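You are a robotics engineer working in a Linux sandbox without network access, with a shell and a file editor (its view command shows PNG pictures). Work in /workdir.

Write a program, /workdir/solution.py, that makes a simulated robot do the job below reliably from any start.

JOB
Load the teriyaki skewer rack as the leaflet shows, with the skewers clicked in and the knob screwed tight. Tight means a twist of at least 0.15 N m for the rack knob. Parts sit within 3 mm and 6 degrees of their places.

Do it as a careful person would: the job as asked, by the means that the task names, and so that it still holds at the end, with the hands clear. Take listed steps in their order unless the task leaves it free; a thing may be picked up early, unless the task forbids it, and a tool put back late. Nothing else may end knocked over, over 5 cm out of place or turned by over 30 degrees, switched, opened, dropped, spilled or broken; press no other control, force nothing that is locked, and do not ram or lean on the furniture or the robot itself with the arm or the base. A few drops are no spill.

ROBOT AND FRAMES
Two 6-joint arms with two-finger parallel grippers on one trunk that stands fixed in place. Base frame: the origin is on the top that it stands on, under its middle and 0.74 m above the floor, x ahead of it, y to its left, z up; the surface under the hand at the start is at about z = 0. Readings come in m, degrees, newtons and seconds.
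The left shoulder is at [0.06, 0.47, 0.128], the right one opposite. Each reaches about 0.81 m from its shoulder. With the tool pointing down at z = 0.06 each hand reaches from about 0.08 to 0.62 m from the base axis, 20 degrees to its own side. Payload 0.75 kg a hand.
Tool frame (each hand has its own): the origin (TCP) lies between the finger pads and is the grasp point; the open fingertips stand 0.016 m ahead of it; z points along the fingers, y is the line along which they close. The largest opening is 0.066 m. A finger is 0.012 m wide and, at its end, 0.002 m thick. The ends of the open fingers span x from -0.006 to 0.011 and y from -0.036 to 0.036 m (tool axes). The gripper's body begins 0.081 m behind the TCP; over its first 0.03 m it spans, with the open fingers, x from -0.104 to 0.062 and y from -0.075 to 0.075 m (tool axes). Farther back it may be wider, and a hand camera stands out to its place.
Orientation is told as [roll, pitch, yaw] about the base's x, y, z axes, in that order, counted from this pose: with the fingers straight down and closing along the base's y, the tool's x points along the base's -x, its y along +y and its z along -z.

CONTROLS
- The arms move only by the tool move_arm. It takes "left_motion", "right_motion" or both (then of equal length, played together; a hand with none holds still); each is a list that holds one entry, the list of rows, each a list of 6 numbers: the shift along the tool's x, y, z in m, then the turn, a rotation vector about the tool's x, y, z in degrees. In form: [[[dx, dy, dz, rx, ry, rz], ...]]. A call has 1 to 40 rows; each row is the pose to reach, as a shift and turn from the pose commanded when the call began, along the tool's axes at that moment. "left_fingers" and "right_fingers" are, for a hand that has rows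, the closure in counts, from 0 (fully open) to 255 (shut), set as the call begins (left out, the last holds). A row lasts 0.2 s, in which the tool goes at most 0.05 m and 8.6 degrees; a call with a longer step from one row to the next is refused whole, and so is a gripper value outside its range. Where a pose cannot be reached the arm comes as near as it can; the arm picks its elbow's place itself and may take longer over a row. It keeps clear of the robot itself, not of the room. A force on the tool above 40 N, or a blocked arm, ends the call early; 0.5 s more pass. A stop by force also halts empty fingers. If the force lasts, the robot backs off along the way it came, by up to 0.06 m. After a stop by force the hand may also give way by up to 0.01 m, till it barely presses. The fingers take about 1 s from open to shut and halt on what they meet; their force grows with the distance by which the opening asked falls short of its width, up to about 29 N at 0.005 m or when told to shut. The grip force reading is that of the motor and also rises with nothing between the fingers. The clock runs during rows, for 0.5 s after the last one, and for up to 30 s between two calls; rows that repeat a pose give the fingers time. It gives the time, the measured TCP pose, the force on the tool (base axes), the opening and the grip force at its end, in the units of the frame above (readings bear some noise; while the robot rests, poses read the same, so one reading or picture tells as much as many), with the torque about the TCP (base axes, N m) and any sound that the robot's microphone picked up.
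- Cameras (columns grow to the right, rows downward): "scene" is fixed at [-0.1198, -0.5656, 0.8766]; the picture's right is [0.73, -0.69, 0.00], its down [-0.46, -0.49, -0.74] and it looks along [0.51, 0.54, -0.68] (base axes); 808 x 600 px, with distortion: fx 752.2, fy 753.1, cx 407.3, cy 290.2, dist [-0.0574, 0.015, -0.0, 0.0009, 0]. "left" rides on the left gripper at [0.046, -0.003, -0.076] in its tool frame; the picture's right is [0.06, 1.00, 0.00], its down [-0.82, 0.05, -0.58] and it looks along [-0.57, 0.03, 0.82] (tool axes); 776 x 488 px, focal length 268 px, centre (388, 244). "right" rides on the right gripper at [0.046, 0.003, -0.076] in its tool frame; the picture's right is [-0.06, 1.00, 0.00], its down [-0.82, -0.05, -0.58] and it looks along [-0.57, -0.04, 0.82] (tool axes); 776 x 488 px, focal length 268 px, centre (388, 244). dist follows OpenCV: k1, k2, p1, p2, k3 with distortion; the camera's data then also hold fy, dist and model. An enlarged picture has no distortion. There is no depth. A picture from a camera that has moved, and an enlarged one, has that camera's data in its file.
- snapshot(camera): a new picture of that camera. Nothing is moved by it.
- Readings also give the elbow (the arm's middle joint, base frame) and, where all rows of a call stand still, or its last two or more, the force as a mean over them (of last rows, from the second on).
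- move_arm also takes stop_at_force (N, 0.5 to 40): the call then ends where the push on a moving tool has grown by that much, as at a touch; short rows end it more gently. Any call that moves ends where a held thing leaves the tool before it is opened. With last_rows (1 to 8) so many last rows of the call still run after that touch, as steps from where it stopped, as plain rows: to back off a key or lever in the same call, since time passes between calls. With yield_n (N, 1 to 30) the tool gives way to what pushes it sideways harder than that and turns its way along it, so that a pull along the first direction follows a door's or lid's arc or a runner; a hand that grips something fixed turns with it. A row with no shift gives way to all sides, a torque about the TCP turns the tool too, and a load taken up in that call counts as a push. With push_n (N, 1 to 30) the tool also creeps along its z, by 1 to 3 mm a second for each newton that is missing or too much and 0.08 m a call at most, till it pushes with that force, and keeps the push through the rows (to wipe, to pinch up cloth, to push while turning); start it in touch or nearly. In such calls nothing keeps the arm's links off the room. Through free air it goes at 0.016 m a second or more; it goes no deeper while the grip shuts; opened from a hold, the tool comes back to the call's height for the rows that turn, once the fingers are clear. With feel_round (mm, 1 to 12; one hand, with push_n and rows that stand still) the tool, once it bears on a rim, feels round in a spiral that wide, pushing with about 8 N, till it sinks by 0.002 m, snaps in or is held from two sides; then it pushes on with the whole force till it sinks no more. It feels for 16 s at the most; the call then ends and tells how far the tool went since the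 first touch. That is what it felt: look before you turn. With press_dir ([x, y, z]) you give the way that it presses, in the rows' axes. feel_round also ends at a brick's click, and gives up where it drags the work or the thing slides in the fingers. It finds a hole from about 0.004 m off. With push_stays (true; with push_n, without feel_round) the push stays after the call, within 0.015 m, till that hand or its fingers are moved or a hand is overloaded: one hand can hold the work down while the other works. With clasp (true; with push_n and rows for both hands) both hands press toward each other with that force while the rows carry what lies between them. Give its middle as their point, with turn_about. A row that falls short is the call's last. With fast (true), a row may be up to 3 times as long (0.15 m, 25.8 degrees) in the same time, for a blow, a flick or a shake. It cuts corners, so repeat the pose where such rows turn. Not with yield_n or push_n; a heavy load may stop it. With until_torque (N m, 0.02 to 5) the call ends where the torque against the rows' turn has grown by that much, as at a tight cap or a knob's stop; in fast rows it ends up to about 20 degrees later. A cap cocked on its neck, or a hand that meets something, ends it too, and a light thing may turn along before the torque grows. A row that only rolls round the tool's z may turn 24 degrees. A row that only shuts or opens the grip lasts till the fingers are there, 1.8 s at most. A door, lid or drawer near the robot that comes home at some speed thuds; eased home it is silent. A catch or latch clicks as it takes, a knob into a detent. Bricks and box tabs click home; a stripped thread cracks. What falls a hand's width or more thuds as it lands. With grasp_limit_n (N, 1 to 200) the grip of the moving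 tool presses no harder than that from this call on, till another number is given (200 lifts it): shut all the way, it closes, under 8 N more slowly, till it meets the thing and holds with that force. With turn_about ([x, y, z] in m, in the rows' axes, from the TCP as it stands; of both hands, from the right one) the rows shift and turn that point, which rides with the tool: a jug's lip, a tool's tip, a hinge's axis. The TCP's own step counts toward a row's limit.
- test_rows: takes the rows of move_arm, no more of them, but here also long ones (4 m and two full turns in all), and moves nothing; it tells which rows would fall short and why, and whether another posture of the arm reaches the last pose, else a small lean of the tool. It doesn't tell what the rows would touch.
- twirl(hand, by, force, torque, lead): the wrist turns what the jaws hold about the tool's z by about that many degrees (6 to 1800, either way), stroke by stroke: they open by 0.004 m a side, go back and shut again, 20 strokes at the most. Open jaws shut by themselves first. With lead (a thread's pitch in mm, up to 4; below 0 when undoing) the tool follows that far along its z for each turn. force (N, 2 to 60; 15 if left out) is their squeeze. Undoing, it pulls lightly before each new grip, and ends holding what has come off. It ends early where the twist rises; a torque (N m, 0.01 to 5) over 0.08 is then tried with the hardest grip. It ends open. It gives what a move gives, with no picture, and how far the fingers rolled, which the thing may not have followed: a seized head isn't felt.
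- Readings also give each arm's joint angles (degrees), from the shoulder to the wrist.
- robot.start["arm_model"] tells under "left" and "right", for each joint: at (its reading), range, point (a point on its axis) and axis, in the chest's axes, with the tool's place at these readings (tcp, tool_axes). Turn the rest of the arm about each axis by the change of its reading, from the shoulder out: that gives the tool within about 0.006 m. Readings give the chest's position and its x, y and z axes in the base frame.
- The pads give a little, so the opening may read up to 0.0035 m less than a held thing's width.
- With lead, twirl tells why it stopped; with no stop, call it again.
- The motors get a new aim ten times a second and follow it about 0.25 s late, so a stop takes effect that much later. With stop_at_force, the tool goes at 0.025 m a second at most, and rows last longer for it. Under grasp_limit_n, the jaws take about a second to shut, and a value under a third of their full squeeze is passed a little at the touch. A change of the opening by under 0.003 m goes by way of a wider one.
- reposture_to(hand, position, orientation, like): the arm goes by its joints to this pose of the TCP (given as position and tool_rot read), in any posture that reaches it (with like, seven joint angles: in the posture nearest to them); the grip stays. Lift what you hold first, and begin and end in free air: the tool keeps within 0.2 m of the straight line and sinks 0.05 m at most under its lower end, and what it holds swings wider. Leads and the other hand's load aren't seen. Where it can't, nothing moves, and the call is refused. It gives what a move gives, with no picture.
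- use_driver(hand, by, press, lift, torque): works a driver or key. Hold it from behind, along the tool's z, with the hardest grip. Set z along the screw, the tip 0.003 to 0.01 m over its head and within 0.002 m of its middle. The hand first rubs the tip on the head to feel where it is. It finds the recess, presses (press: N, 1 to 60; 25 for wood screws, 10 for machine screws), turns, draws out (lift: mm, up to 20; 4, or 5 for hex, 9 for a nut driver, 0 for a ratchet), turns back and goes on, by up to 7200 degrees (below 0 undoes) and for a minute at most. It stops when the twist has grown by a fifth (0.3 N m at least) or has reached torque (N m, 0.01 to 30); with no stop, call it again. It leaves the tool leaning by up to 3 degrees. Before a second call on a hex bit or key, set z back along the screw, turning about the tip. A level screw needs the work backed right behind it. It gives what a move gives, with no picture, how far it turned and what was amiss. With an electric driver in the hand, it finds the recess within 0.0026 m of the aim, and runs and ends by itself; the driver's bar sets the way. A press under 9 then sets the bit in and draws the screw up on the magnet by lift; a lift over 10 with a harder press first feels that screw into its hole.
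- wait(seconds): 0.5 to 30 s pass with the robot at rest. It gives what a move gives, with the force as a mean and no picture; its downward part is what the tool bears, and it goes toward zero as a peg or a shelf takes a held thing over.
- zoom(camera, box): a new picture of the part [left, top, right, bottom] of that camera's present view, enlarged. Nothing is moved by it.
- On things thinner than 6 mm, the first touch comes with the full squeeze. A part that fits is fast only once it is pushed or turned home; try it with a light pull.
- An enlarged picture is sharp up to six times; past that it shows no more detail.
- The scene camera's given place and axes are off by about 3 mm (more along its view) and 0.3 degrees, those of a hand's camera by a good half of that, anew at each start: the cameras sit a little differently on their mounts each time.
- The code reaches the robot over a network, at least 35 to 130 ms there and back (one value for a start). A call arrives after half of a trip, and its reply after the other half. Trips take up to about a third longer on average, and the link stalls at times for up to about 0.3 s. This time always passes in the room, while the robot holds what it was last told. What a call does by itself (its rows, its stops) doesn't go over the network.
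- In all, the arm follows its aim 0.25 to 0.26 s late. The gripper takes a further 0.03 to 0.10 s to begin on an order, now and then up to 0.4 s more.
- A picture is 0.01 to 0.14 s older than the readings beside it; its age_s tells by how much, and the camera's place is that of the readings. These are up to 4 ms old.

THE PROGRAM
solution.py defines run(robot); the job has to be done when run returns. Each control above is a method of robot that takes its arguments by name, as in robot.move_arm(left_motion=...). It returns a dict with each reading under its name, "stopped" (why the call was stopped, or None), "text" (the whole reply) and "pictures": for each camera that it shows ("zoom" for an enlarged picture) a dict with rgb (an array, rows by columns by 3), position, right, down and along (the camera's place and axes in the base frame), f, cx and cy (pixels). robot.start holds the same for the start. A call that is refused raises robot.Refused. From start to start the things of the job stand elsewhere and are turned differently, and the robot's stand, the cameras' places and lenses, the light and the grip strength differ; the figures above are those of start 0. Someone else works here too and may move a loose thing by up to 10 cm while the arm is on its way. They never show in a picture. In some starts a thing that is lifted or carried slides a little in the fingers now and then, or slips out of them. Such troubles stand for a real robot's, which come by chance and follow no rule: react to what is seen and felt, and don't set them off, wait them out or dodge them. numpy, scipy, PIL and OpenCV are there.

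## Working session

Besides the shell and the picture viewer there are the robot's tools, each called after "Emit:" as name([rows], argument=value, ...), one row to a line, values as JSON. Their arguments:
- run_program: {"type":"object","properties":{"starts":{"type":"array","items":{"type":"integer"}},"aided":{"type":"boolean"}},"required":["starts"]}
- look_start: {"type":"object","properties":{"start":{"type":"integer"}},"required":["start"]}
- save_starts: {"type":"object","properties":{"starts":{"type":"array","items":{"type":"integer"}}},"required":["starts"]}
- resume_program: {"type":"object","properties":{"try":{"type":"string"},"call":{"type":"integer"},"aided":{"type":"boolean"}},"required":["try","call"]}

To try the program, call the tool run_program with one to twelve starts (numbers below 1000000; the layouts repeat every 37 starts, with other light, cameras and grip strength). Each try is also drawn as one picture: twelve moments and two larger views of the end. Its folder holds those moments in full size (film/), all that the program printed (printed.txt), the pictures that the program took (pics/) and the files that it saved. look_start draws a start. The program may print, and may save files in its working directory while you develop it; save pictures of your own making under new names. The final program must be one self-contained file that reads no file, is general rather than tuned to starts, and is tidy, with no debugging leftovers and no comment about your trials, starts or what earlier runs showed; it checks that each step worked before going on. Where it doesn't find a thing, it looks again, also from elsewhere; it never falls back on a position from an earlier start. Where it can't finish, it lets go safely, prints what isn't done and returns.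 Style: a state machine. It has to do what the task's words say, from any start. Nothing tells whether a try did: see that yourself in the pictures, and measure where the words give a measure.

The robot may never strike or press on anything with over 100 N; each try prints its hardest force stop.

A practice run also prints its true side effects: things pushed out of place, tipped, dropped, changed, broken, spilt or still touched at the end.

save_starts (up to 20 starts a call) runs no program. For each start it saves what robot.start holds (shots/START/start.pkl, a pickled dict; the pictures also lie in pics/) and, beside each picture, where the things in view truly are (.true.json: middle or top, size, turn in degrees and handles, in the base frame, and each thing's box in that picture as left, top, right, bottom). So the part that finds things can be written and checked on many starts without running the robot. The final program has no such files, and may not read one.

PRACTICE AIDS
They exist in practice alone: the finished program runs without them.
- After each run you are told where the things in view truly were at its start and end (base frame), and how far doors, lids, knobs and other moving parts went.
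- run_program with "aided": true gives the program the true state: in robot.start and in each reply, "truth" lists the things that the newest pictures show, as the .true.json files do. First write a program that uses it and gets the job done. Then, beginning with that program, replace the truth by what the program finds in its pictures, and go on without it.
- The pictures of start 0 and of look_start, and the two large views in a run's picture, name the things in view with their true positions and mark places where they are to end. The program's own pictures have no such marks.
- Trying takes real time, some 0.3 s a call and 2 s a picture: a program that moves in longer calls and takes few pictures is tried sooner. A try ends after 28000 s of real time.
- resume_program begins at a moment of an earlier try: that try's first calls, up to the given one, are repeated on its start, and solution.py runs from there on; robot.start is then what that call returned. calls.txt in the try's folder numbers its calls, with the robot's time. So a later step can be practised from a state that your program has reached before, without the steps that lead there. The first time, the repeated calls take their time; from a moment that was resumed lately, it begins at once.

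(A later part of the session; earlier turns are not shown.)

```bash
cd /workdir/dev && sed -n 1,400p p3_task.py
```

```text
def measure(kind, views, guess, within):
    """The place of a mark in space, from views taken side by side."""
    for _ in range(2):
        places, scores = zip(*(find(view, kind, guess, within) for view in views))
        eyes = np.array([view.eye for view in views])
        rays = unit(np.array(places) - eyes)
        place = meet(eyes, rays)[0]
        miss = np.linalg.norm(np.cross(place - eyes, rays), axis=1).max()
        note('measure', kind.name, place * 1e3, np.array(scores), round(miss * 1e3, 2))
        if min(scores) < 0.2 or miss > 0.002 or abs(place[2] - guess[2]) > 0.022:
            raise Setback(f"the {kind.name} cannot be measured")
        guess = place
    return guess


def stance(kind, views, guess, hiders):
    """The mark and the axis of a compact part, whichever way it lies."""
    centre, axis, share = guess - kind.height / 2 * UP, UP, 0.0
    if kind.outline:
        centre, axis, share = fit_body(kind, views, centre, hiders)
        note('fit', centre * 1e3, 'tilt', round(np.degrees(np.arccos(axis[2]))), round(bearing(axis)), round(share, 2))
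    if axis[2] > (0.68 if kind is BROCCOLI else 0.5) or share < 0.35:
        try:
            mark = measure(kind, views[:2], guess, 0.016)
            overturned = kind is KNOB and find(views[0], KNOB_HOLE, mark, 0.002)[1] > 0.25
            return (mark - kind.height * UP, -UP) if overturned else (mark, UP)
        except Setback:
            if share < 0.35:
                raise
    return centre + kind.height / 2 * axis, axis


def flat_stance(views, part):
    """The mark and the axis of a skewer that lies flat, from views on either side of it."""
    ends = []
    for view in views:
        mark, yaw, score = find_flat_skewer(view, part.mark, 0.025, part.yaw + np.arange(-9, 9.1, 0.75))
        note('flat', mark * 1e3, yaw, score)
        if score < 0.15:
            raise Setback("the skewer cannot be measured")
        ends.append([mark, mark + SKEWER.hold * toward(yaw)])
    eyes = np.array([view.eye for view in views])
    mark, top = (meet(eyes, unit(places - eyes))[0] for places in np.swapaxes(ends, 0, 1))
    return mark, unit(top - mark)


# -------------------------------------------------------------------- rack

def column(foot, height, radius):
    """An upright obstacle as a pile of balls."""
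    return [np.r_[foot + z * UP, radius] for z in np.arange(height - radius, -radius, -0.008)]


class Rack:
    """Where the rack stands and what is on it. Heights count from the sockets' tops."""

    def __init__(self, arm):
        self.arm = arm
        self.centre = self.seats = self.stud = None
        self.yaw = 0.0
        self.loads = [[], [], []]
        self.braced = self.capped = False

    def pile_top(self, seat):
        return self.seats[seat] + sum(kind.height for kind in self.loads[seat][1:]) * UP

    def topmost(self, seat):
        """The kind and the mark of the uppermost thing over a socket."""
        if self.braced:
            return EYELET, self.seats[seat] + (HUB_TOP - SPIDER.level + EYELET.level) * UP
        return self.loads[seat][-1] if self.loads[seat][1:] else SOCKET, self.pile_top(seat)

    def balls(self):
        balls = column(self.centre, HUB_TOP - SPIDER.height, 0.009) + column(self.centre, STUD_TOP, 0.004)
        balls += [np.r_[self.centre + 0.097 * toward(angle) - 0.009 * UP, 0.005] for angle in range(0, 360, 6)]
        for seat, load in enumerate(self.loads):
            balls += column(self.seats[seat], 0.004, SOCKET.radius)
            if load:
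                balls += column(self.seats[seat], ROD_LENGTH, SKEWER.radius)
                balls += column(self.seats[seat], (self.pile_top(seat) - self.centre)[2], 0.023)
        return balls

    def hiders(self):
        """The balls of the post and of what stands in the sockets."""
        return np.array([ball for ball in self.balls() if ball[2] > self.centre[2] - 0.005])

    def hides(self, place, eye):
        if self.centre is None or self.seats is None:
            return False
        balls = self.hiders()
        return (off_segment(balls[:, :3], eye, place) < balls[:, 3] + 0.002).any()

    def sight(self):
        """Finds the tray near where it last stood, then measures it and all that stands on it."""
        arm = self.arm
        arm.watch(self.centre, height=SURVEY_HEIGHT)
        self.centre, score = find(arm.look(), TRAY, self.centre, 0.15)
        if score < 0.3:
            self.centre = None
            raise Setback("the rack is not where it was")
        views = []
        for aside in (-0.07, 0.07):
            arm.watch(self.centre, aside=aside)
            views.append(arm.look_closely(self.centre, 0.105))
        self.centre = measure(TRAY, views, self.centre, 0.012)
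        self.find_seats(views)
        if self.braced:
            self.sight_hub()
        else:
            self.sight_rods()

    def find_seats(self, views):
        self.stud, self.seats = self.centre, np.tile(self.centre, (3, 1))
        votes = 0j
        for view, seat in itertools.product(views, range(3)):
            marks = find_all(view, *self.topmost(seat), 0.07, 0.15)
            for place, score in [mark for mark in marks if abs(apart(mark[0], self.centre) - SEAT_CIRCLE) < 0.005][:3]:
                votes += score ** 3 * np.exp(3j * np.radians(bearing(place - self.centre) - SEAT_BEARINGS[0]))
        self.yaw += wrap(np.degrees(np.angle(votes)) / 3 - self.yaw, 120)
        self.seats = self.centre + SEAT_CIRCLE * toward(self.yaw + SEAT_BEARINGS)
        note('rack', self.centre * 1e3, round(self.yaw, 2), round(abs(votes), 2))

    def follow(self, view):
        """Finds the moved rack in a single view, for when the hand is not free."""
        centre, score = find(view, TRAY, self.centre, 0.12)
        if score < 0.2:
            raise Setback("the rack has been moved")
        self.centre = find(view, TRAY, centre, 0.005)[0]
        self.find_seats([view])

    def sight_rods(self):
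        for seat, load in enumerate(self.loads):
            if load:
                self.sight_rod(seat)

    def sight_rod(self, seat):
        """Moves a seat to right under the tip of its skewer."""
        top = self.seats[seat] + (ROD_LENGTH - 0.008) * UP
        foot = at_height(top, max(self.pile_top(seat)[2] + 0.003, top[2] - 0.08))
        eyes, rays = [], []
        for aside in (-0.055, 0.055):
            self.arm.watch((foot + top) / 2, -0.015, aside)
            view = self.arm.look_closely([foot, top], 0.012)
            _, tip, score = find_rod(view, foot, top, (0.005, 0.006))
            note('rod', seat, (_ - foot) * 1e3, (tip - top) * 1e3, round(score, 2))
            if score < 0.25:
                raise Setback("a skewer does not stand in its socket")
            eyes.append(at_height(view.eye, tip[2]))
            rays.append(unit(tip - eyes[-1]))
        self.seats[seat, :2] = meet(np.array(eyes), np.array(rays))[0][:2]
        self.stud = self.seats.mean(axis=0)
        note('seat', seat, (self.seats[seat] - top)[:2] * 1e3)

    def sight_hub(self):
        """Takes the stud's place from the spider's hub or the knob; returns how far that is above its place."""
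        kind = KNOB if self.capped else SPIDER
        guess, views = self.stud + (HUB_TOP + self.capped * KNOB.height) * UP, []
        for aside in (-0.025, 0.025):
            self.arm.watch(guess, aside=aside)
            views.append(self.arm.look_closely(guess, 0.026))
        self.capped = False
        top = measure(kind, views, guess, 0.006)
        self.capped = kind is KNOB
        note('hub', (top - guess) * 1e3)
        self.stud = at_height(top, self.stud[2] if self.capped else top[2] - HUB_TOP)
        return top[2] - guess[2]

    def check_place(self, view):
        """The loaded rack has to show one of its topmost things in its place."""
        scores = [find(view, *self.topmost(seat), 0.004)[1] for seat in range(3)]
        note('tops', np.array(scores))
        if max(scores) < 0.25:
            raise Setback("the rack has been moved")


class Grasp(NamedTuple):
    """A way to hold a part."""
    heading: float
    tilt: float
    hold: float
    lean: float = 0.0       # the change of tilt that sets the part upright

    @property
    def axes(self):
        return attitude(self.heading, self.tilt)

    def pose(self, mark, rise=0.0):
        return mark + (self.hold + rise) * UP, self.axes

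    def viewpoints(self, mark):
        tcp, axes = self.pose(mark)
        return [(tcp + axes @ [0, side * (0.026 + 0.15 * self.hold), -0.06], axes) for side in (-1, 1)]


def rescue_grasps(part, axis, radial):
    """Grasps for a part as it lies, each with its TCP; those that can set it upright come first."""
    kind, options = part.kind, []
    headings = np.arange(0, 360, 15) + (radial if axis[2] > 0.99 else bearing(axis))
    holds, widest = [kind.hold], (-52, 68)
    if kind is SPIDER:
        headings = part.yaw + SEAT_BEARINGS
    if kind is SKEWER:
        headings, holds, widest = headings[::12], [kind.hold, 0.1, 0.075, 0.05], (-90, 100)
    tops = [axis, -axis] if kind in (CHICKEN, PINEAPPLE) else [axis]
    for top, heading, tilt, hold in itertools.product(tops, headings, range(-40, 51, 10), holds):
        lean = np.degrees(np.arctan2(top @ toward(heading), top[2]))
        grasp = Grasp(heading, tilt, hold, np.clip(tilt + lean, *widest) - tilt)
        left = np.degrees(np.arccos(min(attitude(heading, tilt + grasp.lean)[2] @ grasp.axes.T @ top, 1)))
        if kind is SKEWER:
            position = part.mark + hold * axis - 0.009 * grasp.axes[:, 2]
        else:
            position = part.mark - kind.height / 2 * axis + 0.004 * UP - 0.006 * grasp.axes[:, 2]
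            position[2] = max(position[2], part.mark[2] + kind.hold if axis[2] > 0.9 else 0.0)
        strain = ((tilt - 10) ** 2 + (tilt + grasp.lean - 10) ** 2) / 500 + abs(wrap(heading - radial)) / 30
        if left < 3 or kind is not SKEWER:
            options.append((left + strain - 60 * hold, grasp, position))
    return [option[1:] for option in sorted(options, key=lambda option: option[0])]


# --------------------------------------------------------------------- job

LAYERS = (SKEWER, CHICKEN, MUSHROOM, CHICKEN, PINEAPPLE, BROCCOLI)
SPINS = (0, 25, -25, 50, -50, 75, -75, 100, -100, 125, -125, 145, -145)
SURVEY_HEIGHT = 0.26
PATIENCE = 12
PITCH = 0.001
TIGHT = 0.24            # N m beyond the wrist's own friction

# Poses for calibration as x, y, z, tilt, spin, roll, and the places that cover each arm's part of the table.
TOURS = {
    "left": [(0.25, 0.42, 0.30, -10, 0, 0), (0.36, 0.44, 0.30, -15, 0, 0), (0.34, 0.33, 0.28, 0, -50, 0),
             (0.22, 0.30, 0.26, 10, 20, 0), (0.22, 0.22, 0.24, 25, 50, 0), (0.30, 0.20, 0.30, -15, 0, 0),
             (0.30, 0.17, 0.26, 0, 40, 20), (0.30, 0.17, 0.26, 0, 40, -20), (0.33, 0.15, 0.25, 0, 130, 0),
             (0.33, 0.15, 0.25, 0, 70, 0), (0.28, 0.05, 0.24, 15, 50, 0), (0.25, 0.07, 0.24, 0, -20, 0)],
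    "right": [(0.28, -0.40, 0.28, 0, 0, 0), (0.22, -0.30, 0.26, 15, -40, 0), (0.30, -0.25, 0.28, -15, 0, 0),
              (0.30, -0.17, 0.26, 0, -40, 20), (0.30, -0.17, 0.26, 0, -40, -20), (0.33, -0.15, 0.25, 0, -130, 0),
              (0.33, -0.12, 0.25, 0, -70, 0), (0.28, -0.05, 0.24, 20, -40, 0), (0.28, -0.12, 0.24, 0, 20, 0)]}
SURVEYS = {
    "left": [(0.21, 0.12), (0.37, 0.13), (0.42, 0.30), (0.48, 0.45), (0.31, 0.45), (0.2, 0.43), (0.24, 0.31)],
    "right": [(0.25, -0.04), (0.39, -0.04), (0.39, -0.19), (0.25, -0.19)]}


# The leaflet's easel leans back behind the rack, and other people's things lie at both ends of the table.
SURROUNDINGS = [np.r_[0.485 + 87.5, 0.15, -48.4, np.hypot(87.5, 48.4)]] + [
    np.r_[x, y, 0.02, 0.05] for x in np.arange(0.2, 0.55, 0.04) for y in (-0.33, 0.63)]


class Job:
    """The state machine. Each state does one stage, checks it, and returns the next state."""

    def __init__(self, robot):
        self.left, self.right = Arm(robot, "left"), Arm(robot, "right")
        self.arm = self.left
        self.rack = Rack(self.left)
        self.steps = [(kind, seat) for kind in LAYERS for seat in range(3)] + [(SPIDER, None), (KNOB, None)]
        self.sightings, self.laid_out = [], []
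        self.part = self.grasp = self.held = self.troubled = None
        self.twists, self.turned = [], 0
        self.setbacks = 0

    @property
    def kind(self):
        return self.steps[0][0]

    @property
    def seat(self):
        return self.steps[0][1]

    # ---- helpers

    def use(self, arm):
        """Only one arm is out at a time."""
        if arm is not self.arm:
            self.park()
        self.arm = arm
        return arm

    def park(self):
        self.arm.travel(self.arm.shoulder + [0.22, 0, 0], attitude(0), 0.29)

    def scan(self, place, within, aside=0.0):
        """Looks at a place and renews what is known of the things round it."""
        place = at_height(place, 0.025)
        self.arm.watch(place, aside=aside, height=SURVEY_HEIGHT)
        view = self.arm.look_closely(place, within)
        self.record(view, place, within + 0.02)
        if self.rack.centre is None:
            centre, score = find(view, TRAY, at_height(place, TRAY.level), within + 0.02)
            self.rack.centre = centre if score > 0.35 else None

    def record(self, view, place, within):
        seen = [part for part in spot_parts(view, place, within) if self.is_loose(part, view)]
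        if self.kind is SKEWER and self.setbacks:
            mark, yaw, score = find_flat_skewer(view, place, within, np.arange(0, 360, 2))
            seen += [Sighting(SKEWER, mark, yaw, fallen=True)] if score > 0.22 else []
        note('seen', ' '.join('%s%s(%.0f,%.0f)' % (s.kind.name[:2], '*' * s.fallen, *s.mark[:2] * 1e3) for s in seen))
        self.sightings = seen + [old for old in self.sightings if apart(old.mark, place) > within / 2 and all(
            apart(old.mark, new.mark) > 0.03 or (old.kind is SKEWER and old.fallen != new.fallen) for new in seen)]

    def is_loose(self, part, view):
        """Tells loose parts from what is on the rack, holes in the skewers' block, and colours farther off."""
        holes = [] if part.kind is SKEWER else [other.mark for other in self.laid_out if other.kind is SKEWER]
        return (not self.rack.hides(part.mark, view.eye) and all(apart(part.mark, hole) > 0.015 for hole in holes)
                and (not part.fallen or (0.04 < part.mark[0] < 0.5 and -0.28 < part.mark[1] < 0.55)))

    def astray(self, part):
        return part.fallen or all(apart(part.mark, other.mark) > 0.03
                                  for other in self.laid_out if other.kind is part.kind)

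    def needed(self):
        return sum(kind is self.kind for kind, _ in self.steps)

    def loose_parts(self):
        """Sighted parts of the kind that is due. One that has gone astray comes first, else the handiest."""
        taken = [seat for seat, load in zip(self.rack.seats, self.rack.loads) if load]
        parts = [part for part in self.sightings
                 if part.kind is self.kind and (part.fallen or all(apart(part.mark, seat) > 0.02 for seat in taken))]
        missing = sum(not self.astray(part) for part in parts) < self.needed() and self.setbacks < PATIENCE / 2
        home = self.rack.centre if self.kind is SKEWER else self.left.shoulder
        return sorted(parts, key=lambda part: (self.astray(part) != missing, apart(part.mark, home)))

    def take_on(self, part):
        """Makes a part the one in work; it counts as unseen until it is set down or sighted again."""
        self.part, self.sightings = part, [other for other in self.sightings if other is not part]

    def arm_for(self, place):
        """The left arm, but the right one beyond its reach; in between they take turns."""
        return self.left if apart(place, self.left.shoulder) < (0.5, 0.56)[self.setbacks % 2] else self.right

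    def balls(self, *more):
        """All known obstacles but the part in work."""
        balls = self.rack.balls() + list(more)
        for kind, mark, _, fallen in self.sightings:
            if apart(mark, self.part.mark) > 0.02 or fallen != self.part.fallen:
                balls += column(mark, ROD_LENGTH if kind is SKEWER and not fallen else 0.001, kind.radius)
        return np.array(balls)

    def plan_grasp(self):
        """A grasp with which the left arm can take the part to the rack; setbacks vary the heading."""
        arm, kind, mark, balls = self.left, self.kind, self.part.mark, self.balls()
        radial = arm.heading_to(mark)
        spins = wrap(self.part.yaw + SEAT_BEARINGS - radial) if kind is SPIDER else SPINS
        for tilt in kind.tilts:
            if arm.reaches(*Grasp(radial, tilt, kind.hold).pose(mark, 0.05)) and self.plan_delivery(tilt):
                for spin in sorted(spins, key=lambda spin: abs(spin - (0, 0, 50, -50)[self.setbacks % 4])):
                    grasp = Grasp(radial + spin, tilt, kind.hold)
                    poses = grasp.viewpoints(mark) + [grasp.pose(mark, 0.05), grasp.pose(mark)]
                    if arm.can_take(arm.route(*poses[0]) + poses, kind.opening, balls):
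                        return grasp
        return None

    def free_spots(self):
        """Level places handy to the left arm: where food has lain, or on the bare table."""
        food = [part.mark - part.kind.height * UP for part in self.laid_out if part.kind in FOODS]
        bare = [np.r_[x, y, 0] for x in np.arange(0.15, 0.3, 0.025) for y in np.arange(-0.02, 0.3, 0.025)]
        spots = [spot for spot in bare if all(apart(spot, other) > 0.07 for other in food if other[2] > 0.004)]
        if self.kind is SPIDER:
            spots = [at_height(part.mark, 0) for part in self.laid_out if part.kind is SPIDER]
        spots = [spot for spot in spots + food * (self.kind in FOODS)
                 if 0.24 < apart(spot, self.left.shoulder) < 0.585 and apart(spot, self.arm.shoulder) < 0.6
                 and apart(spot, self.rack.centre) > TRAY.radius + 0.04
                 and all(apart(spot, part.mark) > 0.055 for part in self.sightings)]
        return sorted(spots, key=lambda spot: 2 * max(apart(spot, self.left.shoulder), 0.42)
                      + apart(spot, self.arm.tcp) - 20 * spot[2] * (self.arm is self.right))

    def plan_delivery(self, tilt):
        """The tool's axes over the rack and, for food, how low the TCP can go there."""
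        rack, kind, balls = self.rack, self.kind, self.balls()
        target = rack.stud if self.seat is None else rack.seats[self.seat]
        radial = self.use(self.left).heading_to(target)
        spins = sorted(wrap(rack.yaw + SEAT_BEARINGS - radial), key=abs) if kind is SPIDER else SPINS
        if kind in FOODS:
            lowest = rack.pile_top(self.seat)[2] + kind.height + kind.hold + 0.006
            heights = np.maximum(lowest, target[2] + np.array([0.095, 0.11, 0.125, 0.145]))
        else:
            heights = [target[2] + kind.hold + (0 if kind is SKEWER else HUB_TOP)]
        balls = balls[np.linalg.norm(balls[:, :2] - target[:2], axis=1) > 0.005]
        for height, spin in itertools.product(heights, spins):
            axes = attitude(radial + spin, tilt)
            poses = self.left.route(target, axes) + [(at_height(target, z), axes) for z in (TRAVEL_HEIGHT, height)]
            if self.left.can_take(poses, kind.opening, balls):
                return axes, height
        return None

    def delivery(self):
        plan = self.plan_delivery(self.grasp.tilt)
        if not plan:
            raise Setback("the rack is out of reach with this grasp")
        return plan

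    def tcp_for(self, mark, axes):
        """Where the TCP has to be for the held part's mark to be at a place."""
        return mark - axes @ self.held

    def look_at_held(self, also=()):
        """A picture of the held part, how far its mark shows from its place in the tool's frame, and the score."""
        view = self.arm.look_closely([self.arm.tcp + self.arm.axes @ self.held, *also], 0.024)
        guess = view.tcp + view.tool_axes @ self.held
```

```bash
cd /workdir/dev && sed -n '401,$p' p3_task.py
```

```text
        mark, score = max(find_all(view, self.kind._replace(surround=(), hues=None), guess, 0.009),
                          key=lambda found: found[1] - 10 * apart(found[0], guess), default=(guess, 0.0))
        note('held', self.held * 1e3, (mark - guess) @ view.tool_axes * 1e3, round(score, 2), self.arm.gap)
        return view, (mark - guess) @ view.tool_axes, score

    def sight_line(self):
        """The camera's ray through the held part's mark, in the tool's frame, for each metre of descent."""
        ray = self.held - self.arm.mount(self.arm.errors)[0]
        return -ray / (self.arm.axes[2] @ ray)

    def confirm_hold(self, also=()):
        """Renews the held part's place. One that has slid down shows shifted toward the camera."""
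        view, shift, score = self.look_at_held(also)
        if score < 0.2 or not self.holding():
            raise Setback(f"the {self.kind.name} has slid in the fingers")
        self.held = self.held + shift
        if shift[0] > 0.0012 + 0.007 * self.kind.hold:
            slant = self.sight_line() + self.arm.axes[2]
            self.held = self.held - shift @ slant / (slant @ slant) * self.sight_line()
            note('SLID', -shift @ slant / (slant @ slant) * 1e3)
        return view

    def holding(self):
        return self.held is not None and self.kind.gaps[0] < self.arm.gap < self.kind.gaps[1]

    def close_on_part(self):
        arm = self.arm
        arm.grip(0, grasp_limit_n=self.kind.squeeze)
        self.held = (self.part.mark - arm.tcp) @ arm.axes * [1, 0, 1]

    def carry(self, place, axes):
        """Takes the hand over a place; a hanging skewer goes round whatever stands tall."""
        arm, goal = self.arm, at_height(place, TRAVEL_HEIGHT)
        if self.kind is SKEWER:
            start = at_height(arm.tcp, TRAVEL_HEIGHT)
            tall = np.array([at_height(ball, TRAVEL_HEIGHT) for ball in self.balls() if ball[2] > 0.1])
            corners = [arm.above((start + goal) / 2 + [x, y, 0], axes)[0]
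                       for x, y in itertools.product(np.linspace(-0.14, 0.14, 15), repeat=2)]
            arm.travel(max(corners, key=lambda corner: min(
                0.035, off_segment(tall, start, corner).min(), off_segment(tall, corner, goal).min())
                - 0.02 * (apart(start, corner) + apart(corner, goal))), axes, step=0.015)
        arm.travel(goal, axes, step=0.02)

    def let_go(self):
        arm = self.arm
        arm.grip(arm.gap + 0.016)
        self.held = None
        arm.move(arm.above(arm.tcp, arm.axes, min(arm.tcp[2] + 0.04, SURVEY_HEIGHT)), step=0.01, learn=0)
        arm.travel(arm.tcp, attitude(heading_of(arm.axes), np.clip(tilt_of(arm.axes), 0, 30)), step=0.02)

    def on_pile(self):
        """Whether the piece that is due shows on its skewer."""
        mark = self.rack.pile_top(self.seat) + self.kind.height * UP
        for aside in (0.0, 0.05, -0.05):
            self.use(self.left).watch(mark, aside=aside)
            place, score = find(self.arm.look_closely(mark, 0.035), self.kind, mark, 0.006)
            note('pile', (place - mark) * 1e3, round(score, 2))
            if score > 0.2:
                return True
        return False

    # ---- states

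    def start(self):
        for arm in (self.left, self.right):
            arm.travel(arm.tcp, arm.axes, 0.3)
        return self.calibrate_arms

    def calibrate_arms(self):
        for arm in (self.right, self.left):
            if arm.errors.any():
                continue
            views = []
            for *position, tilt, spin, roll in TOURS[self.use(arm).side]:
                arm.move((position, attitude(arm.heading_to(position), tilt, spin, roll)))
                views.append(arm.look())
            if calibrate(arm, views) < 60:
                arm.errors = np.zeros_like(arm.errors)
                raise Setback("the camera shows too little to calibrate the arm")
            arm.cast = colour_cast(views)
            note('calibrated', arm.side, arm.errors.tolist(), arm.cast.tolist())
            for place in SURVEYS[arm.side]:
                self.scan(place, 0.12)
            self.laid_out = [part for part in self.sightings if not part.fallen]
        return self.sight_rack

    def sight_rack(self):
        if self.rack.centre is None:
            return self.search
        self.use(self.left)
        self.rack.sight()
        if self.rack.capped:
            return self.regrip_knob
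        if len(self.loose_parts()) >= self.needed():
            return self.choose_part
        return self.next_step() if self.kind in FOODS and self.on_pile() else self.search

    def search(self):
        """Looks for the rack or for missing parts, first where the trouble was, from other places each time."""
        rack, origin = self.rack, self.arm.tcp if self.troubled is None else self.troubled
        places = [(arm, np.array(place)) for arm in (self.left, self.right) for place in SURVEYS[arm.side]]
        if rack.centre is not None:
            places += [(self.arm_for(origin), origin[:2])]
            places += [(self.left, (rack.centre + 1.2 * (rack.centre - seat))[:2]) for seat in rack.seats]
        places.sort(key=lambda entry: (entry[0] is not self.arm_for(origin), apart(entry[1], origin)))
        for arm, place in places:
            rack_lost = rack.centre is None
            self.use(arm)
            self.scan(place + 0.03 * min(self.setbacks // 2, 2) * toward(137 * self.setbacks)[:2], 0.12)
            if rack_lost and rack.centre is not None:
                return self.sight_rack
            if not rack_lost and len(self.loose_parts()) >= self.needed():
                break
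        if rack.centre is None or not self.loose_parts():
            raise Setback(f"no {'rack' if rack.centre is None else self.kind.name} is to be seen")
        return self.choose_part

    def choose_part(self):
        if not self.loose_parts():
            return self.search
        part = self.part = self.loose_parts()[0]
        self.grasp = None if part.fallen or (self.astray(part) and self.kind is not SKEWER) else self.plan_grasp()
        return self.approach if self.grasp else self.inspect

    def approach(self):
        """Makes sure that the part still stands there, and measures it from close by."""
        arm, grasp, expected = self.use(self.left), self.grasp, self.part
        note('grasp', arm.side, expected.mark * 1e3, grasp.tilt, round(grasp.heading - arm.heading_to(expected.mark)))
        self.take_on(expected)
        self.scan(expected.mark, 0.045, aside=0.04 if self.kind is SKEWER else 0.0)
        there = [part for part in self.loose_parts() if apart(part.mark, expected.mark) < 0.03 and not part.fallen]
        if not there:
            raise Setback(f"the {self.kind.name} is not where it was")
        if abs(wrap(there[0].yaw - expected.yaw, 120)) > 8:
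            raise Setback(f"the {self.kind.name} has been turned")
        self.take_on(there[0])
        viewpoints, views = grasp.viewpoints(self.part.mark), []
        arm.travel(*viewpoints[0], gap=self.kind.opening)
        for pose in viewpoints:
            arm.move(pose)
            views.append(arm.look_closely(self.part.mark, 0.032))
        mark, axis = stance(self.kind, views, self.part.mark, [])
        if self.kind is SKEWER and not self.setbacks:
            level = at_height(mark, self.rack.centre[2] + SKEWER.level - TRAY.level)
            mark = np.mean([find(view, SKEWER, level, 0.006)[0] for view in views], axis=0)
        if axis[2] < 1:
            return self.inspect
        self.part = self.part._replace(mark=mark)
        return self.pick

    def pick(self):
        arm, grasp, mark = self.arm, self.grasp, self.part.mark
        arm.move(grasp.pose(mark, 0.05), learn=0.5)
        arm.come_down(*grasp.pose(mark))
        note('at grasp', (arm.tcp - grasp.pose(mark)[0]) * 1e3, arm.force)
        self.close_on_part()
        if not self.holding():
            raise Setback(f"the fingers have missed the {self.kind.name}")
        if self.kind is SKEWER and apart(mark, self.rack.seats[self.seat]) < 0.006:
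            arm.lower(arm.tcp - 0.02 * UP, grasp.axes, push=22)
            self.let_go()
            return self.check_skewer
        _, shift, score = self.look_at_held()
        if score > 0.25 and (self.kind in FOODS or np.linalg.norm(shift) < 0.004):
            self.held = self.held + shift
        arm.move((arm.tcp + 0.045 * UP, grasp.axes), step=0.006, learn=0)
        return {SKEWER: self.seat_skewer, SPIDER: self.seat_spider, KNOB: self.seat_knob}.get(self.kind, self.thread)

    def inspect(self):
        """Takes up a part that has fallen or lies out of the way, after a look from several sides."""
        part, arm, views = self.part, self.use(self.arm_for(self.part.mark)), []
        flat = self.kind is SKEWER and part.fallen
        self.take_on(part)
        middle = part.mark + flat * 0.06 * toward(part.yaw)
        for angle in part.yaw - arm.heading_to(middle) + np.array([90, -90]) if flat else (90, -90, 180, 0):
            arm.watch(middle, *0.075 * toward(angle)[:2])
            views.append(arm.look_closely(middle, 0.1 if flat else 0.05))
        views.sort(key=lambda view: self.rack.hides(middle, view.eye))
        mark, axis = flat_stance(views, part) if flat else stance(self.kind, views, part.mark, self.rack.hiders())
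        self.part, balls = part._replace(mark=mark), self.balls(*SURROUNDINGS)
        note('stance', arm.side, mark * 1e3, axis)
        for self.grasp, position in rescue_grasps(self.part, axis, arm.heading_to(mark)):
            axes = self.grasp.axes
            poses = arm.route(position, axes) + [(position + 0.05 * UP, axes), (position, axes)]
            if arm.can_take(poses, self.kind.opening, balls):
                note('rescue', np.array(self.grasp), 'spin', round(wrap(self.grasp.heading - arm.heading_to(mark))))
                arm.move(*poses[:-1], gap=self.kind.opening, step=0.02)
                arm.come_down(position + 0.008 * UP, axes, tolerance=0.002)
                arm.lower(position, axes)
                arm.look()  # note
                self.close_on_part()
                note('gripped', (arm.tcp - position) * 1e3, arm.gap, np.degrees(arm.joints))
                if arm.gap < min(self.kind.gaps[0], 0.01):
                    raise Setback(f"the fingers have missed the {self.kind.name}")
                arm.move((arm.tcp + 0.05 * UP, axes), step=0.006, learn=0)
                return self.put_down
        raise Setback(f"there is no room to take the {self.kind.name}")

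    def put_down(self):
        """Sets the held part on a free spot, as nearly upright as the wrist allows."""
        arm, grasp, balls = self.arm, self.grasp, self.balls(*SURROUNDINGS)
        self.setbacks += 1
        for share, spot, spin in itertools.product((1, 0.7, 0), self.free_spots(), SPINS):
            heading = arm.heading_to(spot) + spin
            carried, axes = attitude(heading, grasp.tilt), attitude(heading, grasp.tilt + share * grasp.lean)
            position = spot + max(0.024, grasp.hold + self.kind.height) * UP
            lowest = at_height(spot, max(position[2] - 0.016, arm.least_height(axes)))
            position[2] = max(position[2], lowest[2])
            poses = [arm.above(spot, axes), (position + 0.06 * UP, axes), (position, axes)]
            if arm.can_take(arm.route(spot, carried) + poses, arm.gap + 0.016, balls):
                note('put', spot * 1e3, spin, share)
                self.carry(spot, carried)
                arm.move(*poses[:-1], step=0.02)
                arm.come_down(position + 0.018 * UP, axes, tolerance=0.003)
                arm.lower(lowest, axes)
                note('set down', (arm.tcp - position) * 1e3, np.degrees(arm.joints))
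                self.let_go()
                self.laid_out.append(Sighting(self.kind, spot + self.kind.height * UP))
                self.use(self.left)
                self.scan(spot, 0.1, aside=0.04)
                self.troubled = spot
                return self.choose_part if len(self.loose_parts()) >= self.needed() else self.search
        self.carry(self.part.mark - grasp.axes @ self.held, grasp.axes)
        arm.lower(self.part.mark - grasp.axes @ self.held, grasp.axes)
        self.let_go()
        raise Setback(f"there is no free spot for the {self.kind.name}")

    def seat_skewer(self):
        arm, rack = self.arm, self.rack
        for _ in range(3):
            axes, _ = self.delivery()
            self.carry(self.tcp_for(rack.seats[self.seat], axes), axes)
            socket, score = find(self.confirm_hold([rack.seats[self.seat]]), SOCKET, rack.seats[self.seat], 0.005)
            note('socket', (socket - rack.seats[self.seat]) * 1e3, round(score, 2))
            if score < 0.25:
                rack.follow(arm.look())
                continue
            position = self.tcp_for(socket, axes)
            arm.come_down(position + 0.036 * UP, axes, tolerance=0.003)
            if arm.probe(position + SKEWER.height * UP, axes, 0.009, 0.002, 7) and not arm.heard_snap():
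                arm.lower(position - 0.022 * UP, axes, push=22)
            note('in socket', (arm.tcp - position) * 1e3, arm.force)
            if arm.heard_snap():
                self.let_go()
                return self.check_skewer
        raise Setback("the skewer does not click in")

    def check_skewer(self):
        state = self.next_step()
        self.rack.sight_rods()
        return state

    def thread(self):
        """Passes a piece over the skewer's tip and takes it as far down as the hand has room."""
        arm, kind = self.arm, self.kind
        tip = self.rack.seats[self.seat] + ROD_LENGTH * UP
        axes, lowest = self.delivery()
        self.carry(self.tcp_for(tip, axes), axes)
        self.confirm_hold()
        foot, top = tip - 0.055 * UP, tip - 0.025 * UP
        found = find_rod(arm.look_closely([foot, top], 0.012), foot, top, (0.003, 0.003))
        note('rod ahead', (found[0] - foot) * 1e3, (found[1] - top) * 1e3, round(found[2], 2))
        if found[2] < 0.25:
            raise Setback("the rack has been moved")
        entry = self.tcp_for(tip + kind.height * UP, axes)
        if not arm.probe(entry, axes, 0.008, 0.0025, 7):
            raise Setback("the piece does not pass the tip")
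        for z in np.linspace(arm.tcp[2], lowest, 5)[1:]:
            arm.move((at_height(entry, z), axes), step=0.005, learn=0)
            note('  down', (arm.tcp - at_height(entry, z)) * 1e3, arm.force)
            if arm.tcp[2] > z + 0.004:
                break
        self.let_go()
        return self.check_pile

    def check_pile(self):
        if not self.on_pile():
            raise Setback(f"the {self.kind.name} is not on its skewer")
        return self.next_step()

    def seat_spider(self):
        """Turns the spider's eyelets over the skewers' tips and lets it down on the stud."""
        arm, rack = self.arm, self.rack
        hub = rack.stud + HUB_TOP * UP
        yaw = rack.yaw + np.mean(wrap(bearing((rack.seats - rack.stud).T) - SEAT_BEARINGS - rack.yaw))
        axes, _ = self.delivery()
        for _ in range(2):
            self.carry(hub, axes)
            self.confirm_hold()
            view = arm.look()
            rack.check_place(view)
            hanging = view.tcp + view.tool_axes @ self.held
            spokes, score = find_spokes(view, hanging)
            if score < 0.22:
                raise Setback("the spider hangs askew")
            hanging, lean = fit_spider(view, hanging, spokes)
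            self.held = (hanging - view.tcp) @ view.tool_axes
            axes = turn(UP * np.radians(wrap(yaw - spokes, 120))) @ lean.T @ view.tool_axes
            note('spokes', wrap(yaw - spokes, 120), score, self.held * 1e3, np.degrees(turn_vector(lean)))
            position = self.tcp_for(hub, axes)
            if arm.probe(position + 0.027 * UP, axes, 0.016, 0.0012, 9):
                arm.lower(position - 0.01 * UP, axes)
            note('spider', (arm.tcp - position) * 1e3, arm.force)
            if arm.tcp[2] < position[2] + 0.005:
                self.let_go()
                return self.check_spider
        raise Setback("the spider does not go down")

    def check_spider(self):
        self.rack.braced = True
        state = self.next_step()
        self.rack.sight_hub()
        return state

    def seat_knob(self):
        """Sights the hub past the held knob, then lets the stud into the knob's hole."""
        arm, rack = self.arm, self.rack
        hub, heading = rack.stud + HUB_TOP * UP, arm.heading_to(rack.stud)
        axes = attitude(heading, self.grasp.tilt)
        self.carry(hub + 0.02 * toward(heading), axes)
        hub, score = find(self.confirm_hold([hub]), SPIDER, hub, 0.005)
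        note('hub past knob', (hub - rack.stud) * 1e3, round(score, 2))
        if score < 0.2:
            raise Setback("the rack has been moved")
        entry = self.tcp_for(hub + (STUD_TOP - HUB_TOP + KNOB.height) * UP, axes)
        if not arm.probe(entry, axes, 0.005, 0.0012, 14):
            raise Setback("the knob does not find the stud")
        rack.stud = at_height(arm.tcp + arm.axes @ (self.held * [1, 0, 1]), rack.stud[2])
        self.twists, self.turned = [], 0
        return self.turn_knob

    def stroke(self):
        """The first and last heading of a tightening stroke, as wide as the reach allows."""
        position = at_height(self.rack.stud, TRAVEL_HEIGHT)
        radial = self.left.heading_to(position)
        half = max(spin for spin in range(0, 151, 10)
                   if spin == 0 or self.left.reaches(position, attitude(radial + spin, self.grasp.tilt)))
        return radial + half, radial - half

    def turn_knob(self):
        """One stroke: in long steps while the knob runs free, in short ones once it bites."""
        arm, (first, last) = self.arm, self.stroke()
        if not self.rack.capped:
            first = (first + last) / 2
        heading, short_steps, firm = first, 0, 0
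        while heading > last and firm < 2:
            step = min(4 if short_steps > 0 else 75, heading - last)
            heading, self.turned, short_steps = heading - step, self.turned + step, short_steps - 1
            position = at_height(self.rack.stud, arm.tcp[2] - (0.002 if self.turned < 600 else 0.0003))
            try:
                arm.move((position, attitude(heading, self.grasp.tilt)), learn=0, until_torque=0.28)
            except Setback:
                heading, short_steps = heading + wrap(heading_of(arm.axes) - heading), 6
            twist = arm.reply["left_ft_torque"][2]
            if short_steps < 0:
                self.twists.append(twist)
            excess = twist - np.median(self.twists or [0.1])
            note('twist', self.turned, round(excess, 2), (arm.tcp - self.rack.stud) * 1e3, arm.force)
            short_steps = max(short_steps, 2) if excess > 0.07 else short_steps
            firm = firm + 1 if excess > TIGHT else 0
        if firm and not self.rack.capped:
            self.swing(heading, first)
            raise Setback("the knob is cocked on the stud")
        self.rack.capped = True
        return self.check_knob if firm > 1 else self.regrip_knob

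    def swing(self, start, end):
        position = at_height(self.rack.stud, self.arm.tcp[2])
        self.arm.move(*[(position, attitude(heading, self.grasp.tilt)) for heading in np.linspace(start, end, 4)[1:]])

    def regrip_knob(self):
        arm, (first, last) = self.arm, self.stroke()
        position = self.rack.stud + (HUB_TOP + KNOB.height + KNOB.hold + max(6 - self.turned / 360, 0) * PITCH) * UP
        axes = attitude(first, self.grasp.tilt)
        arm.grip(KNOB.opening)
        if arm.tcp[2] < position[2] + 0.01:
            self.swing(last, first)
        else:
            arm.travel(position, axes)
        arm.come_down(position, axes, tolerance=0.0018)
        arm.grip(0)
        if not KNOB.gaps[0] < arm.gap < KNOB.gaps[1] or self.turned > 3600 * (self.setbacks + 1):
            raise Setback("the knob does not come tight")
        return self.turn_knob

    def check_knob(self):
        self.arm.grip(0)
        self.let_go()
        if self.rack.sight_hub() > 0.004:
            raise Setback("the knob is not down on the spider")
        return self.next_step()

    def next_step(self):
        kind, seat = self.steps.pop(0)
        if seat is not None:
            self.rack.loads[seat].append(kind)
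        self.setbacks = 0
        return self.choose_part if self.steps else self.finish

    def recover(self):
        """Sets down what is still held; then the rack and the parts are sighted afresh."""
        self.troubled = self.arm.tcp
        if self.held is not None and not self.rack.capped:
            self.arm.grip(0)
            if self.arm.gap > min(self.kind.gaps[0], 0.01) and self.setbacks < PATIENCE + 2:
                self.put_down()
        self.let_go()
        return self.calibrate_arms if self.setbacks < PATIENCE else self.finish

    def finish(self):
        self.park()
        return None


def run(robot):
    job = Job(robot)
    state = job.start
    while state and job.setbacks < PATIENCE + 3:
        try:
            state = state()
        except (Setback, robot.Refused) as trouble:
            print(f"{state.__name__}: {trouble}")
            job.setbacks += 1
            state = job.recover
    if job.steps:
        print("Not done:", ", ".join(kind.name for kind, _ in job.steps))
```

```bash
cd /workdir/dev && cat d_log.py build.sh o.sh e13.py ed.py
```

```text
import pickle, time, builtins, sys, traceback, io
np.set_printoptions(precision=2,suppress=True,linewidth=200)
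_out=open('out.txt','w')
class Log:
    me=None
    def __init__(s,robot):
        s.r=robot; s.start=robot.start; s.Refused=robot.Refused; s.n=0; Log.me=s; s.clock=0
        s.f=open('log.pkl','wb'); s.put('start',{},robot.start,0)
    def put(s,name,kw,rep,dt):
        d={k:v for k,v in rep.items() if k!='pictures'}
        d['pictures']={c:{k:v for k,v in p.items() if k!='rgb'} for c,p in rep.get('pictures',{}).items()}
        pickle.dump((s.n,name,kw,d,dt),s.f); s.f.flush(); s.n+=1; s.clock=rep.get('clock',s.clock); s.truth=rep.get('truth')
        if name not in('zoom','snapshot','test_rows','start'):
            x=[l for l in rep['text'].split('\n') if not l.startswith(('left_','right_','chest','clock','stops so far'))]
            if x or rep['stopped']: note('  >>',name,rep['stopped'],x)
    def __getattr__(s,name):
        def f(**kw):
            t=time.time(); rep=getattr(s.r,name)(**kw); s.put(name,kw,rep,time.time()-t); return rep
        return f
def note(*a): builtins.print('[%d]'%(Log.me.n-1),*a,file=_out,flush=True)
def print(*a): note('!!',*a); builtins.print(*a)
_vf=open('views.pkl','wb')
def _wrap(fn):
    def g(self,*a,**k):
        v=fn(self,*a,**k); d=dict(v.__dict__); d.pop('rgb'); d['n']=Log.me.n-1; d['side']=self.side; d['errors']=self.errors; d['gap']=self.gap;d['nominal']=self.nominal_mount
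        d['by']=sys._getframe(1).f_code.co_name; d['args']=a; d['kind']=_now[0]; d['state']=_now[1]
        T=Log.me.truth
        if T and d['by'] in('look_at_held','thread'):
            t=min([t for t in T if 'centre' in t],key=lambda t:np.linalg.norm(t['centre']-self.tcp));note('   truth',t['name'],np.array(t['centre'])*1e3,(t['centre']-self.tcp)@attitude(bearing(self.axes[:,1])-90)*1e3,'tilt',t.get('tilt'),'yaw',round(wrap(t['yaw']-bearing(self.axes[:,1]))))
        pickle.dump(d,_vf); _vf.flush(); return v
    return g
Arm.look=_wrap(Arm.look); Arm.look_closely=_wrap(Arm.look_closely)
_now=['','']
def _state(job):
    r=job.rack
    return dict(arms={a.side:dict(errors=a.errors.tolist(),cast=a.cast.tolist(),bias=a.bias.tolist(),command=a.command.tolist(),told=[m.tolist() for m in a.told_mount]) for a in (job.left,job.right)},
        arm=job.arm.side,left=len(job.steps),seen=[(s.kind.name,s.mark.tolist(),float(s.yaw)) for s in job.sightings],vacated=[v.tolist() for v in job.vacated],
        rack=dict(centre=r.centre.tolist(),seats=r.seats.tolist(),stud=r.stud.tolist()),yaw=float(r.yaw))
def _restore(job,S):
    K={k.name:k for k in PARTS}
    for a in (job.left,job.right):
        d=S['arms'][a.side]
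        for k in ('errors','cast','bias','command'): setattr(a,k,np.array(d[k]))
        a.told_mount=tuple(np.array(m) for m in d['told']); a.nominal_mount=a.nominal_mount[0],a.told_mount[1]; a.read(a.reply)
    job.arm=getattr(job,S['arm'])
    while len(job.steps)>S['left']: job.next_step()
    job.rack.braced=S['left']<2
    job.sightings=[Sighting(K[n],np.array(m),y) for n,m,y in S['seen']]; job.vacated=[np.array(v) for v in S['vacated']]
    for k,v in S['rack'].items(): setattr(job.rack,k,np.array(v))
    job.rack.yaw=S['yaw']
RESUME=None; STOP_AT=0; HOOK=None
def run(robot):
    if 'left_position' not in robot.start: robot.start.update(robot.wait(seconds=.5))
    robot=Log(robot)
    for c in ('left','right'):
        if c not in robot.start['pictures']: robot.start['pictures'][c]=robot.snapshot(camera=c)['pictures'][c]
    job=Job(robot); state=job.start; t0=time.time(); sf=open('states.txt','w')
    if RESUME: _restore(job,RESUME); state=job.choose_part
    if HOOK: state=HOOK(job) or state
    while state and job.setbacks<PATIENCE+3:
        _now[:]=job.kind.name if job.steps else '',state.__name__
        if state.__name__=='choose_part':
            note('=====',len(job.steps),_now[0],job.seat,'clock',robot.clock,'real',round(time.time()-t0))
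            builtins.print(robot.n-1,_state(job),file=sf,flush=True)
            if len(job.steps)<=STOP_AT: break
        try: state=state()
        except (Setback,robot.Refused) as trouble:
            print(f"{state.__name__}: {trouble}"); job.setbacks+=1; state=job.recover
        except Exception:
            note(traceback.format_exc()); raise
    note('END',len(job.steps),'clock',robot.clock,'real',round(time.time()-t0))
#!/bin/bash
# usage: build.sh [run call] ; extra python lines in $X
cd /workdir/dev
cat p1_arm.py p2_vision.py p3_task.py d_log.py > ../solution.py
if [ -n "$1" ]; then echo "RESUME=$(grep "^$2 " ../runs/$1/states.txt | tail -1 | cut -d' ' -f2-)" >> ../solution.py; fi
echo -e "$X" >> ../solution.py
python -m py_compile ../solution.py
#!/bin/bash
# o.sh run n0 n1 [extra exclude regex]
awk -v a=$2 -v b=$3 '{n=substr($1,2)+0; if(n>=a&&n<=b)print}' /workdir/runs/$1/out.txt | grep -vE "   down \[|rod [012]|seat [012]|measure rack|${4:-zzzz}" | sed 's/  */ /g' | cut -c1-190 | head -${H:-70}
def HOOK(job):
    rng=np.random.default_rng(int(abs(job.left.tcp[0])*1e7))
    job.start(); job.calibrate_arms(); job.sight_rack()
    plan=[(k,1) for k in rng.permutation(np.array([CHICKEN,CHICKEN,MUSHROOM,MUSHROOM,PINEAPPLE,PINEAPPLE,BROCCOLI,BROCCOLI,None],object)[:8])]
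    plan=[(SKEWER,0),(SKEWER,1),(SPIDER,None),(KNOB,None),(SKEWER,1)]+plan
    first=list(job.sightings)
    for i,(kind,seat) in enumerate(plan):
        kind=[k for k in PARTS if k.name==kind[0]][0]
        job.steps=[(kind,seat)]*2; _now[:]=kind.name,'exp'
        try:
            cand=[p for p in first if p.kind is kind and apart(p.mark,job.left.shoulder)>.2]
            job.part=min(cand,key=lambda p:apart(p.mark,job.rack.centre)); first=[p for p in first if p is not job.part]
            job.grasp=job.plan_grasp(job.left,kind.tilts[0],job.part.mark) or job.plan_grasp(job.left,kind.tilts[1],job.part.mark) or job.plan_grasp(job.right,15,job.part.mark)
            job.approach(); job.pick(); arm=job.arm
            if i==0:
                job.seat_skewer(); job.check_skewer(); continue
            goal=job.rack.seats[1] if arm is job.left else np.array([.27,-.02,0]); u=rng.uniform(-.4,.75)
            axes=attitude(arm.heading_to(goal),job.grasp.tilt)
            if u<0: arm.move(arm.above(arm.tcp,arm.axes,TRAVEL_HEIGHT+u*2*(TRAVEL_HEIGHT-arm.tcp[2])),step=.02); end=arm.tcp+.03*UP
            else:
                d=at_height(goal-arm.tcp,0); arm.travel(arm.tcp+u*d,arm.axes,step=.02); end=arm.above(arm.tcp+.03*unit(d),arm.axes)[0]
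            place=arm.tcp.copy()
            arm.move((end,arm.axes),step=.016,gap=min(arm.gap+.016,.066)); job.held=None
            note('DROP',kind.name,place*1e3)
            arm.grip(.066)
            _now[1]='dropped'
            for aside in (-.05,.05):
                arm.watch(at_height(place,.02),aside=aside,height=SURVEY_HEIGHT); arm.look_closely(at_height(place,.02),.12)
            T=[t for t in Log.me.truth or [] if 'centre' in t and kind.name[:5] in t['name'].replace('brace','spider')]
            if T:
                t=min(T,key=lambda t:apart(t['centre'],place)-.2*(t.get('tilt',0)>5)); note('LANDED',t['name'],np.array(t['centre'])*1e3,round(apart(t['centre'],place)*1e3),'tilt',t.get('tilt'))
        except Exception as e:
            note('!!',repr(e))
            try: job.let_go()
            except Exception: pass
    job.steps=[]; job.park()
    return job.finish
import sys
class F:
    def __init__(s,fn): s.fn=fn; s.t=open(fn).read()
    def rep(s,a,b):
        assert s.t.count(a)==1,(s.t.count(a),a); s.t=s.t.replace(a,b); return s
    def span(s,a,b,new):
        assert s.t.count(a)==1,(s.t.count(a),a)
        i=s.t.index(a); j=s.t.index(b,i+1); s.t=s.t[:i]+new+s.t[j:]; return s
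    def __enter__(s): return s
    def __exit__(s,e,*a):
        if e is None: open(s.fn,'w').write(s.t)
```

```bash
cd /workdir/dev && cat t6.py | head -30; python t6.py 2>&1 | tail -20; nproc; ls ../runs | tail -20
```

```text
from vw import *
for r in sorted(glob.glob('/workdir/runs/0*/log.pkl')):
    L=pk(r)
    for i,(n,name,kw,d,dt) in enumerate(L):
        if d.get('stopped') and 'left the' in str(d['stopped']):
            side='left' if 'left_motion' in kw else 'right'
            j=max(k for k in range(i) if L[k][2].get(side+'_fingers')==255) if any(L[k][2].get(side+'_fingers')==255 for k in range(i)) else 0
            print(r.split('/')[3],n,side,'from',np.array(L[j][3][side+'_position'])*1e3,'at',np.array(d[side+'_position'])*1e3,'dt',round(d['clock']-L[j][3]['clock'],1))
015_start0 26 left from [361.7 145.3 198. ] at [354.6 166.7 196.3] dt 28.1
023_start0 471 left from [ 240.  -172.3   30. ] at [ 241.9 -172.7   82. ] dt 3.4
024_start0 901 left from [479.1 469.8  22.4] at [476.7 470.6 189. ] dt 5.3
029_start3 1036 right from [ 414.7 -100.7   34.2] at [287.8 -21.5  60.9] dt 12.6
029_start3 1104 right from [ 404.2 -172.4   35.9] at [277.8 -28.5  24.9] dt 34.8
2
023_start0
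024_start0
025_start0
026_start0
027_start0
028_start0
029_start1
029_start121
029_start2
029_start3
029_start41
029_start7
030_start37
030_start38
030_start39
030_start40
030_start46
030_start79
030_start80
030_start85
```

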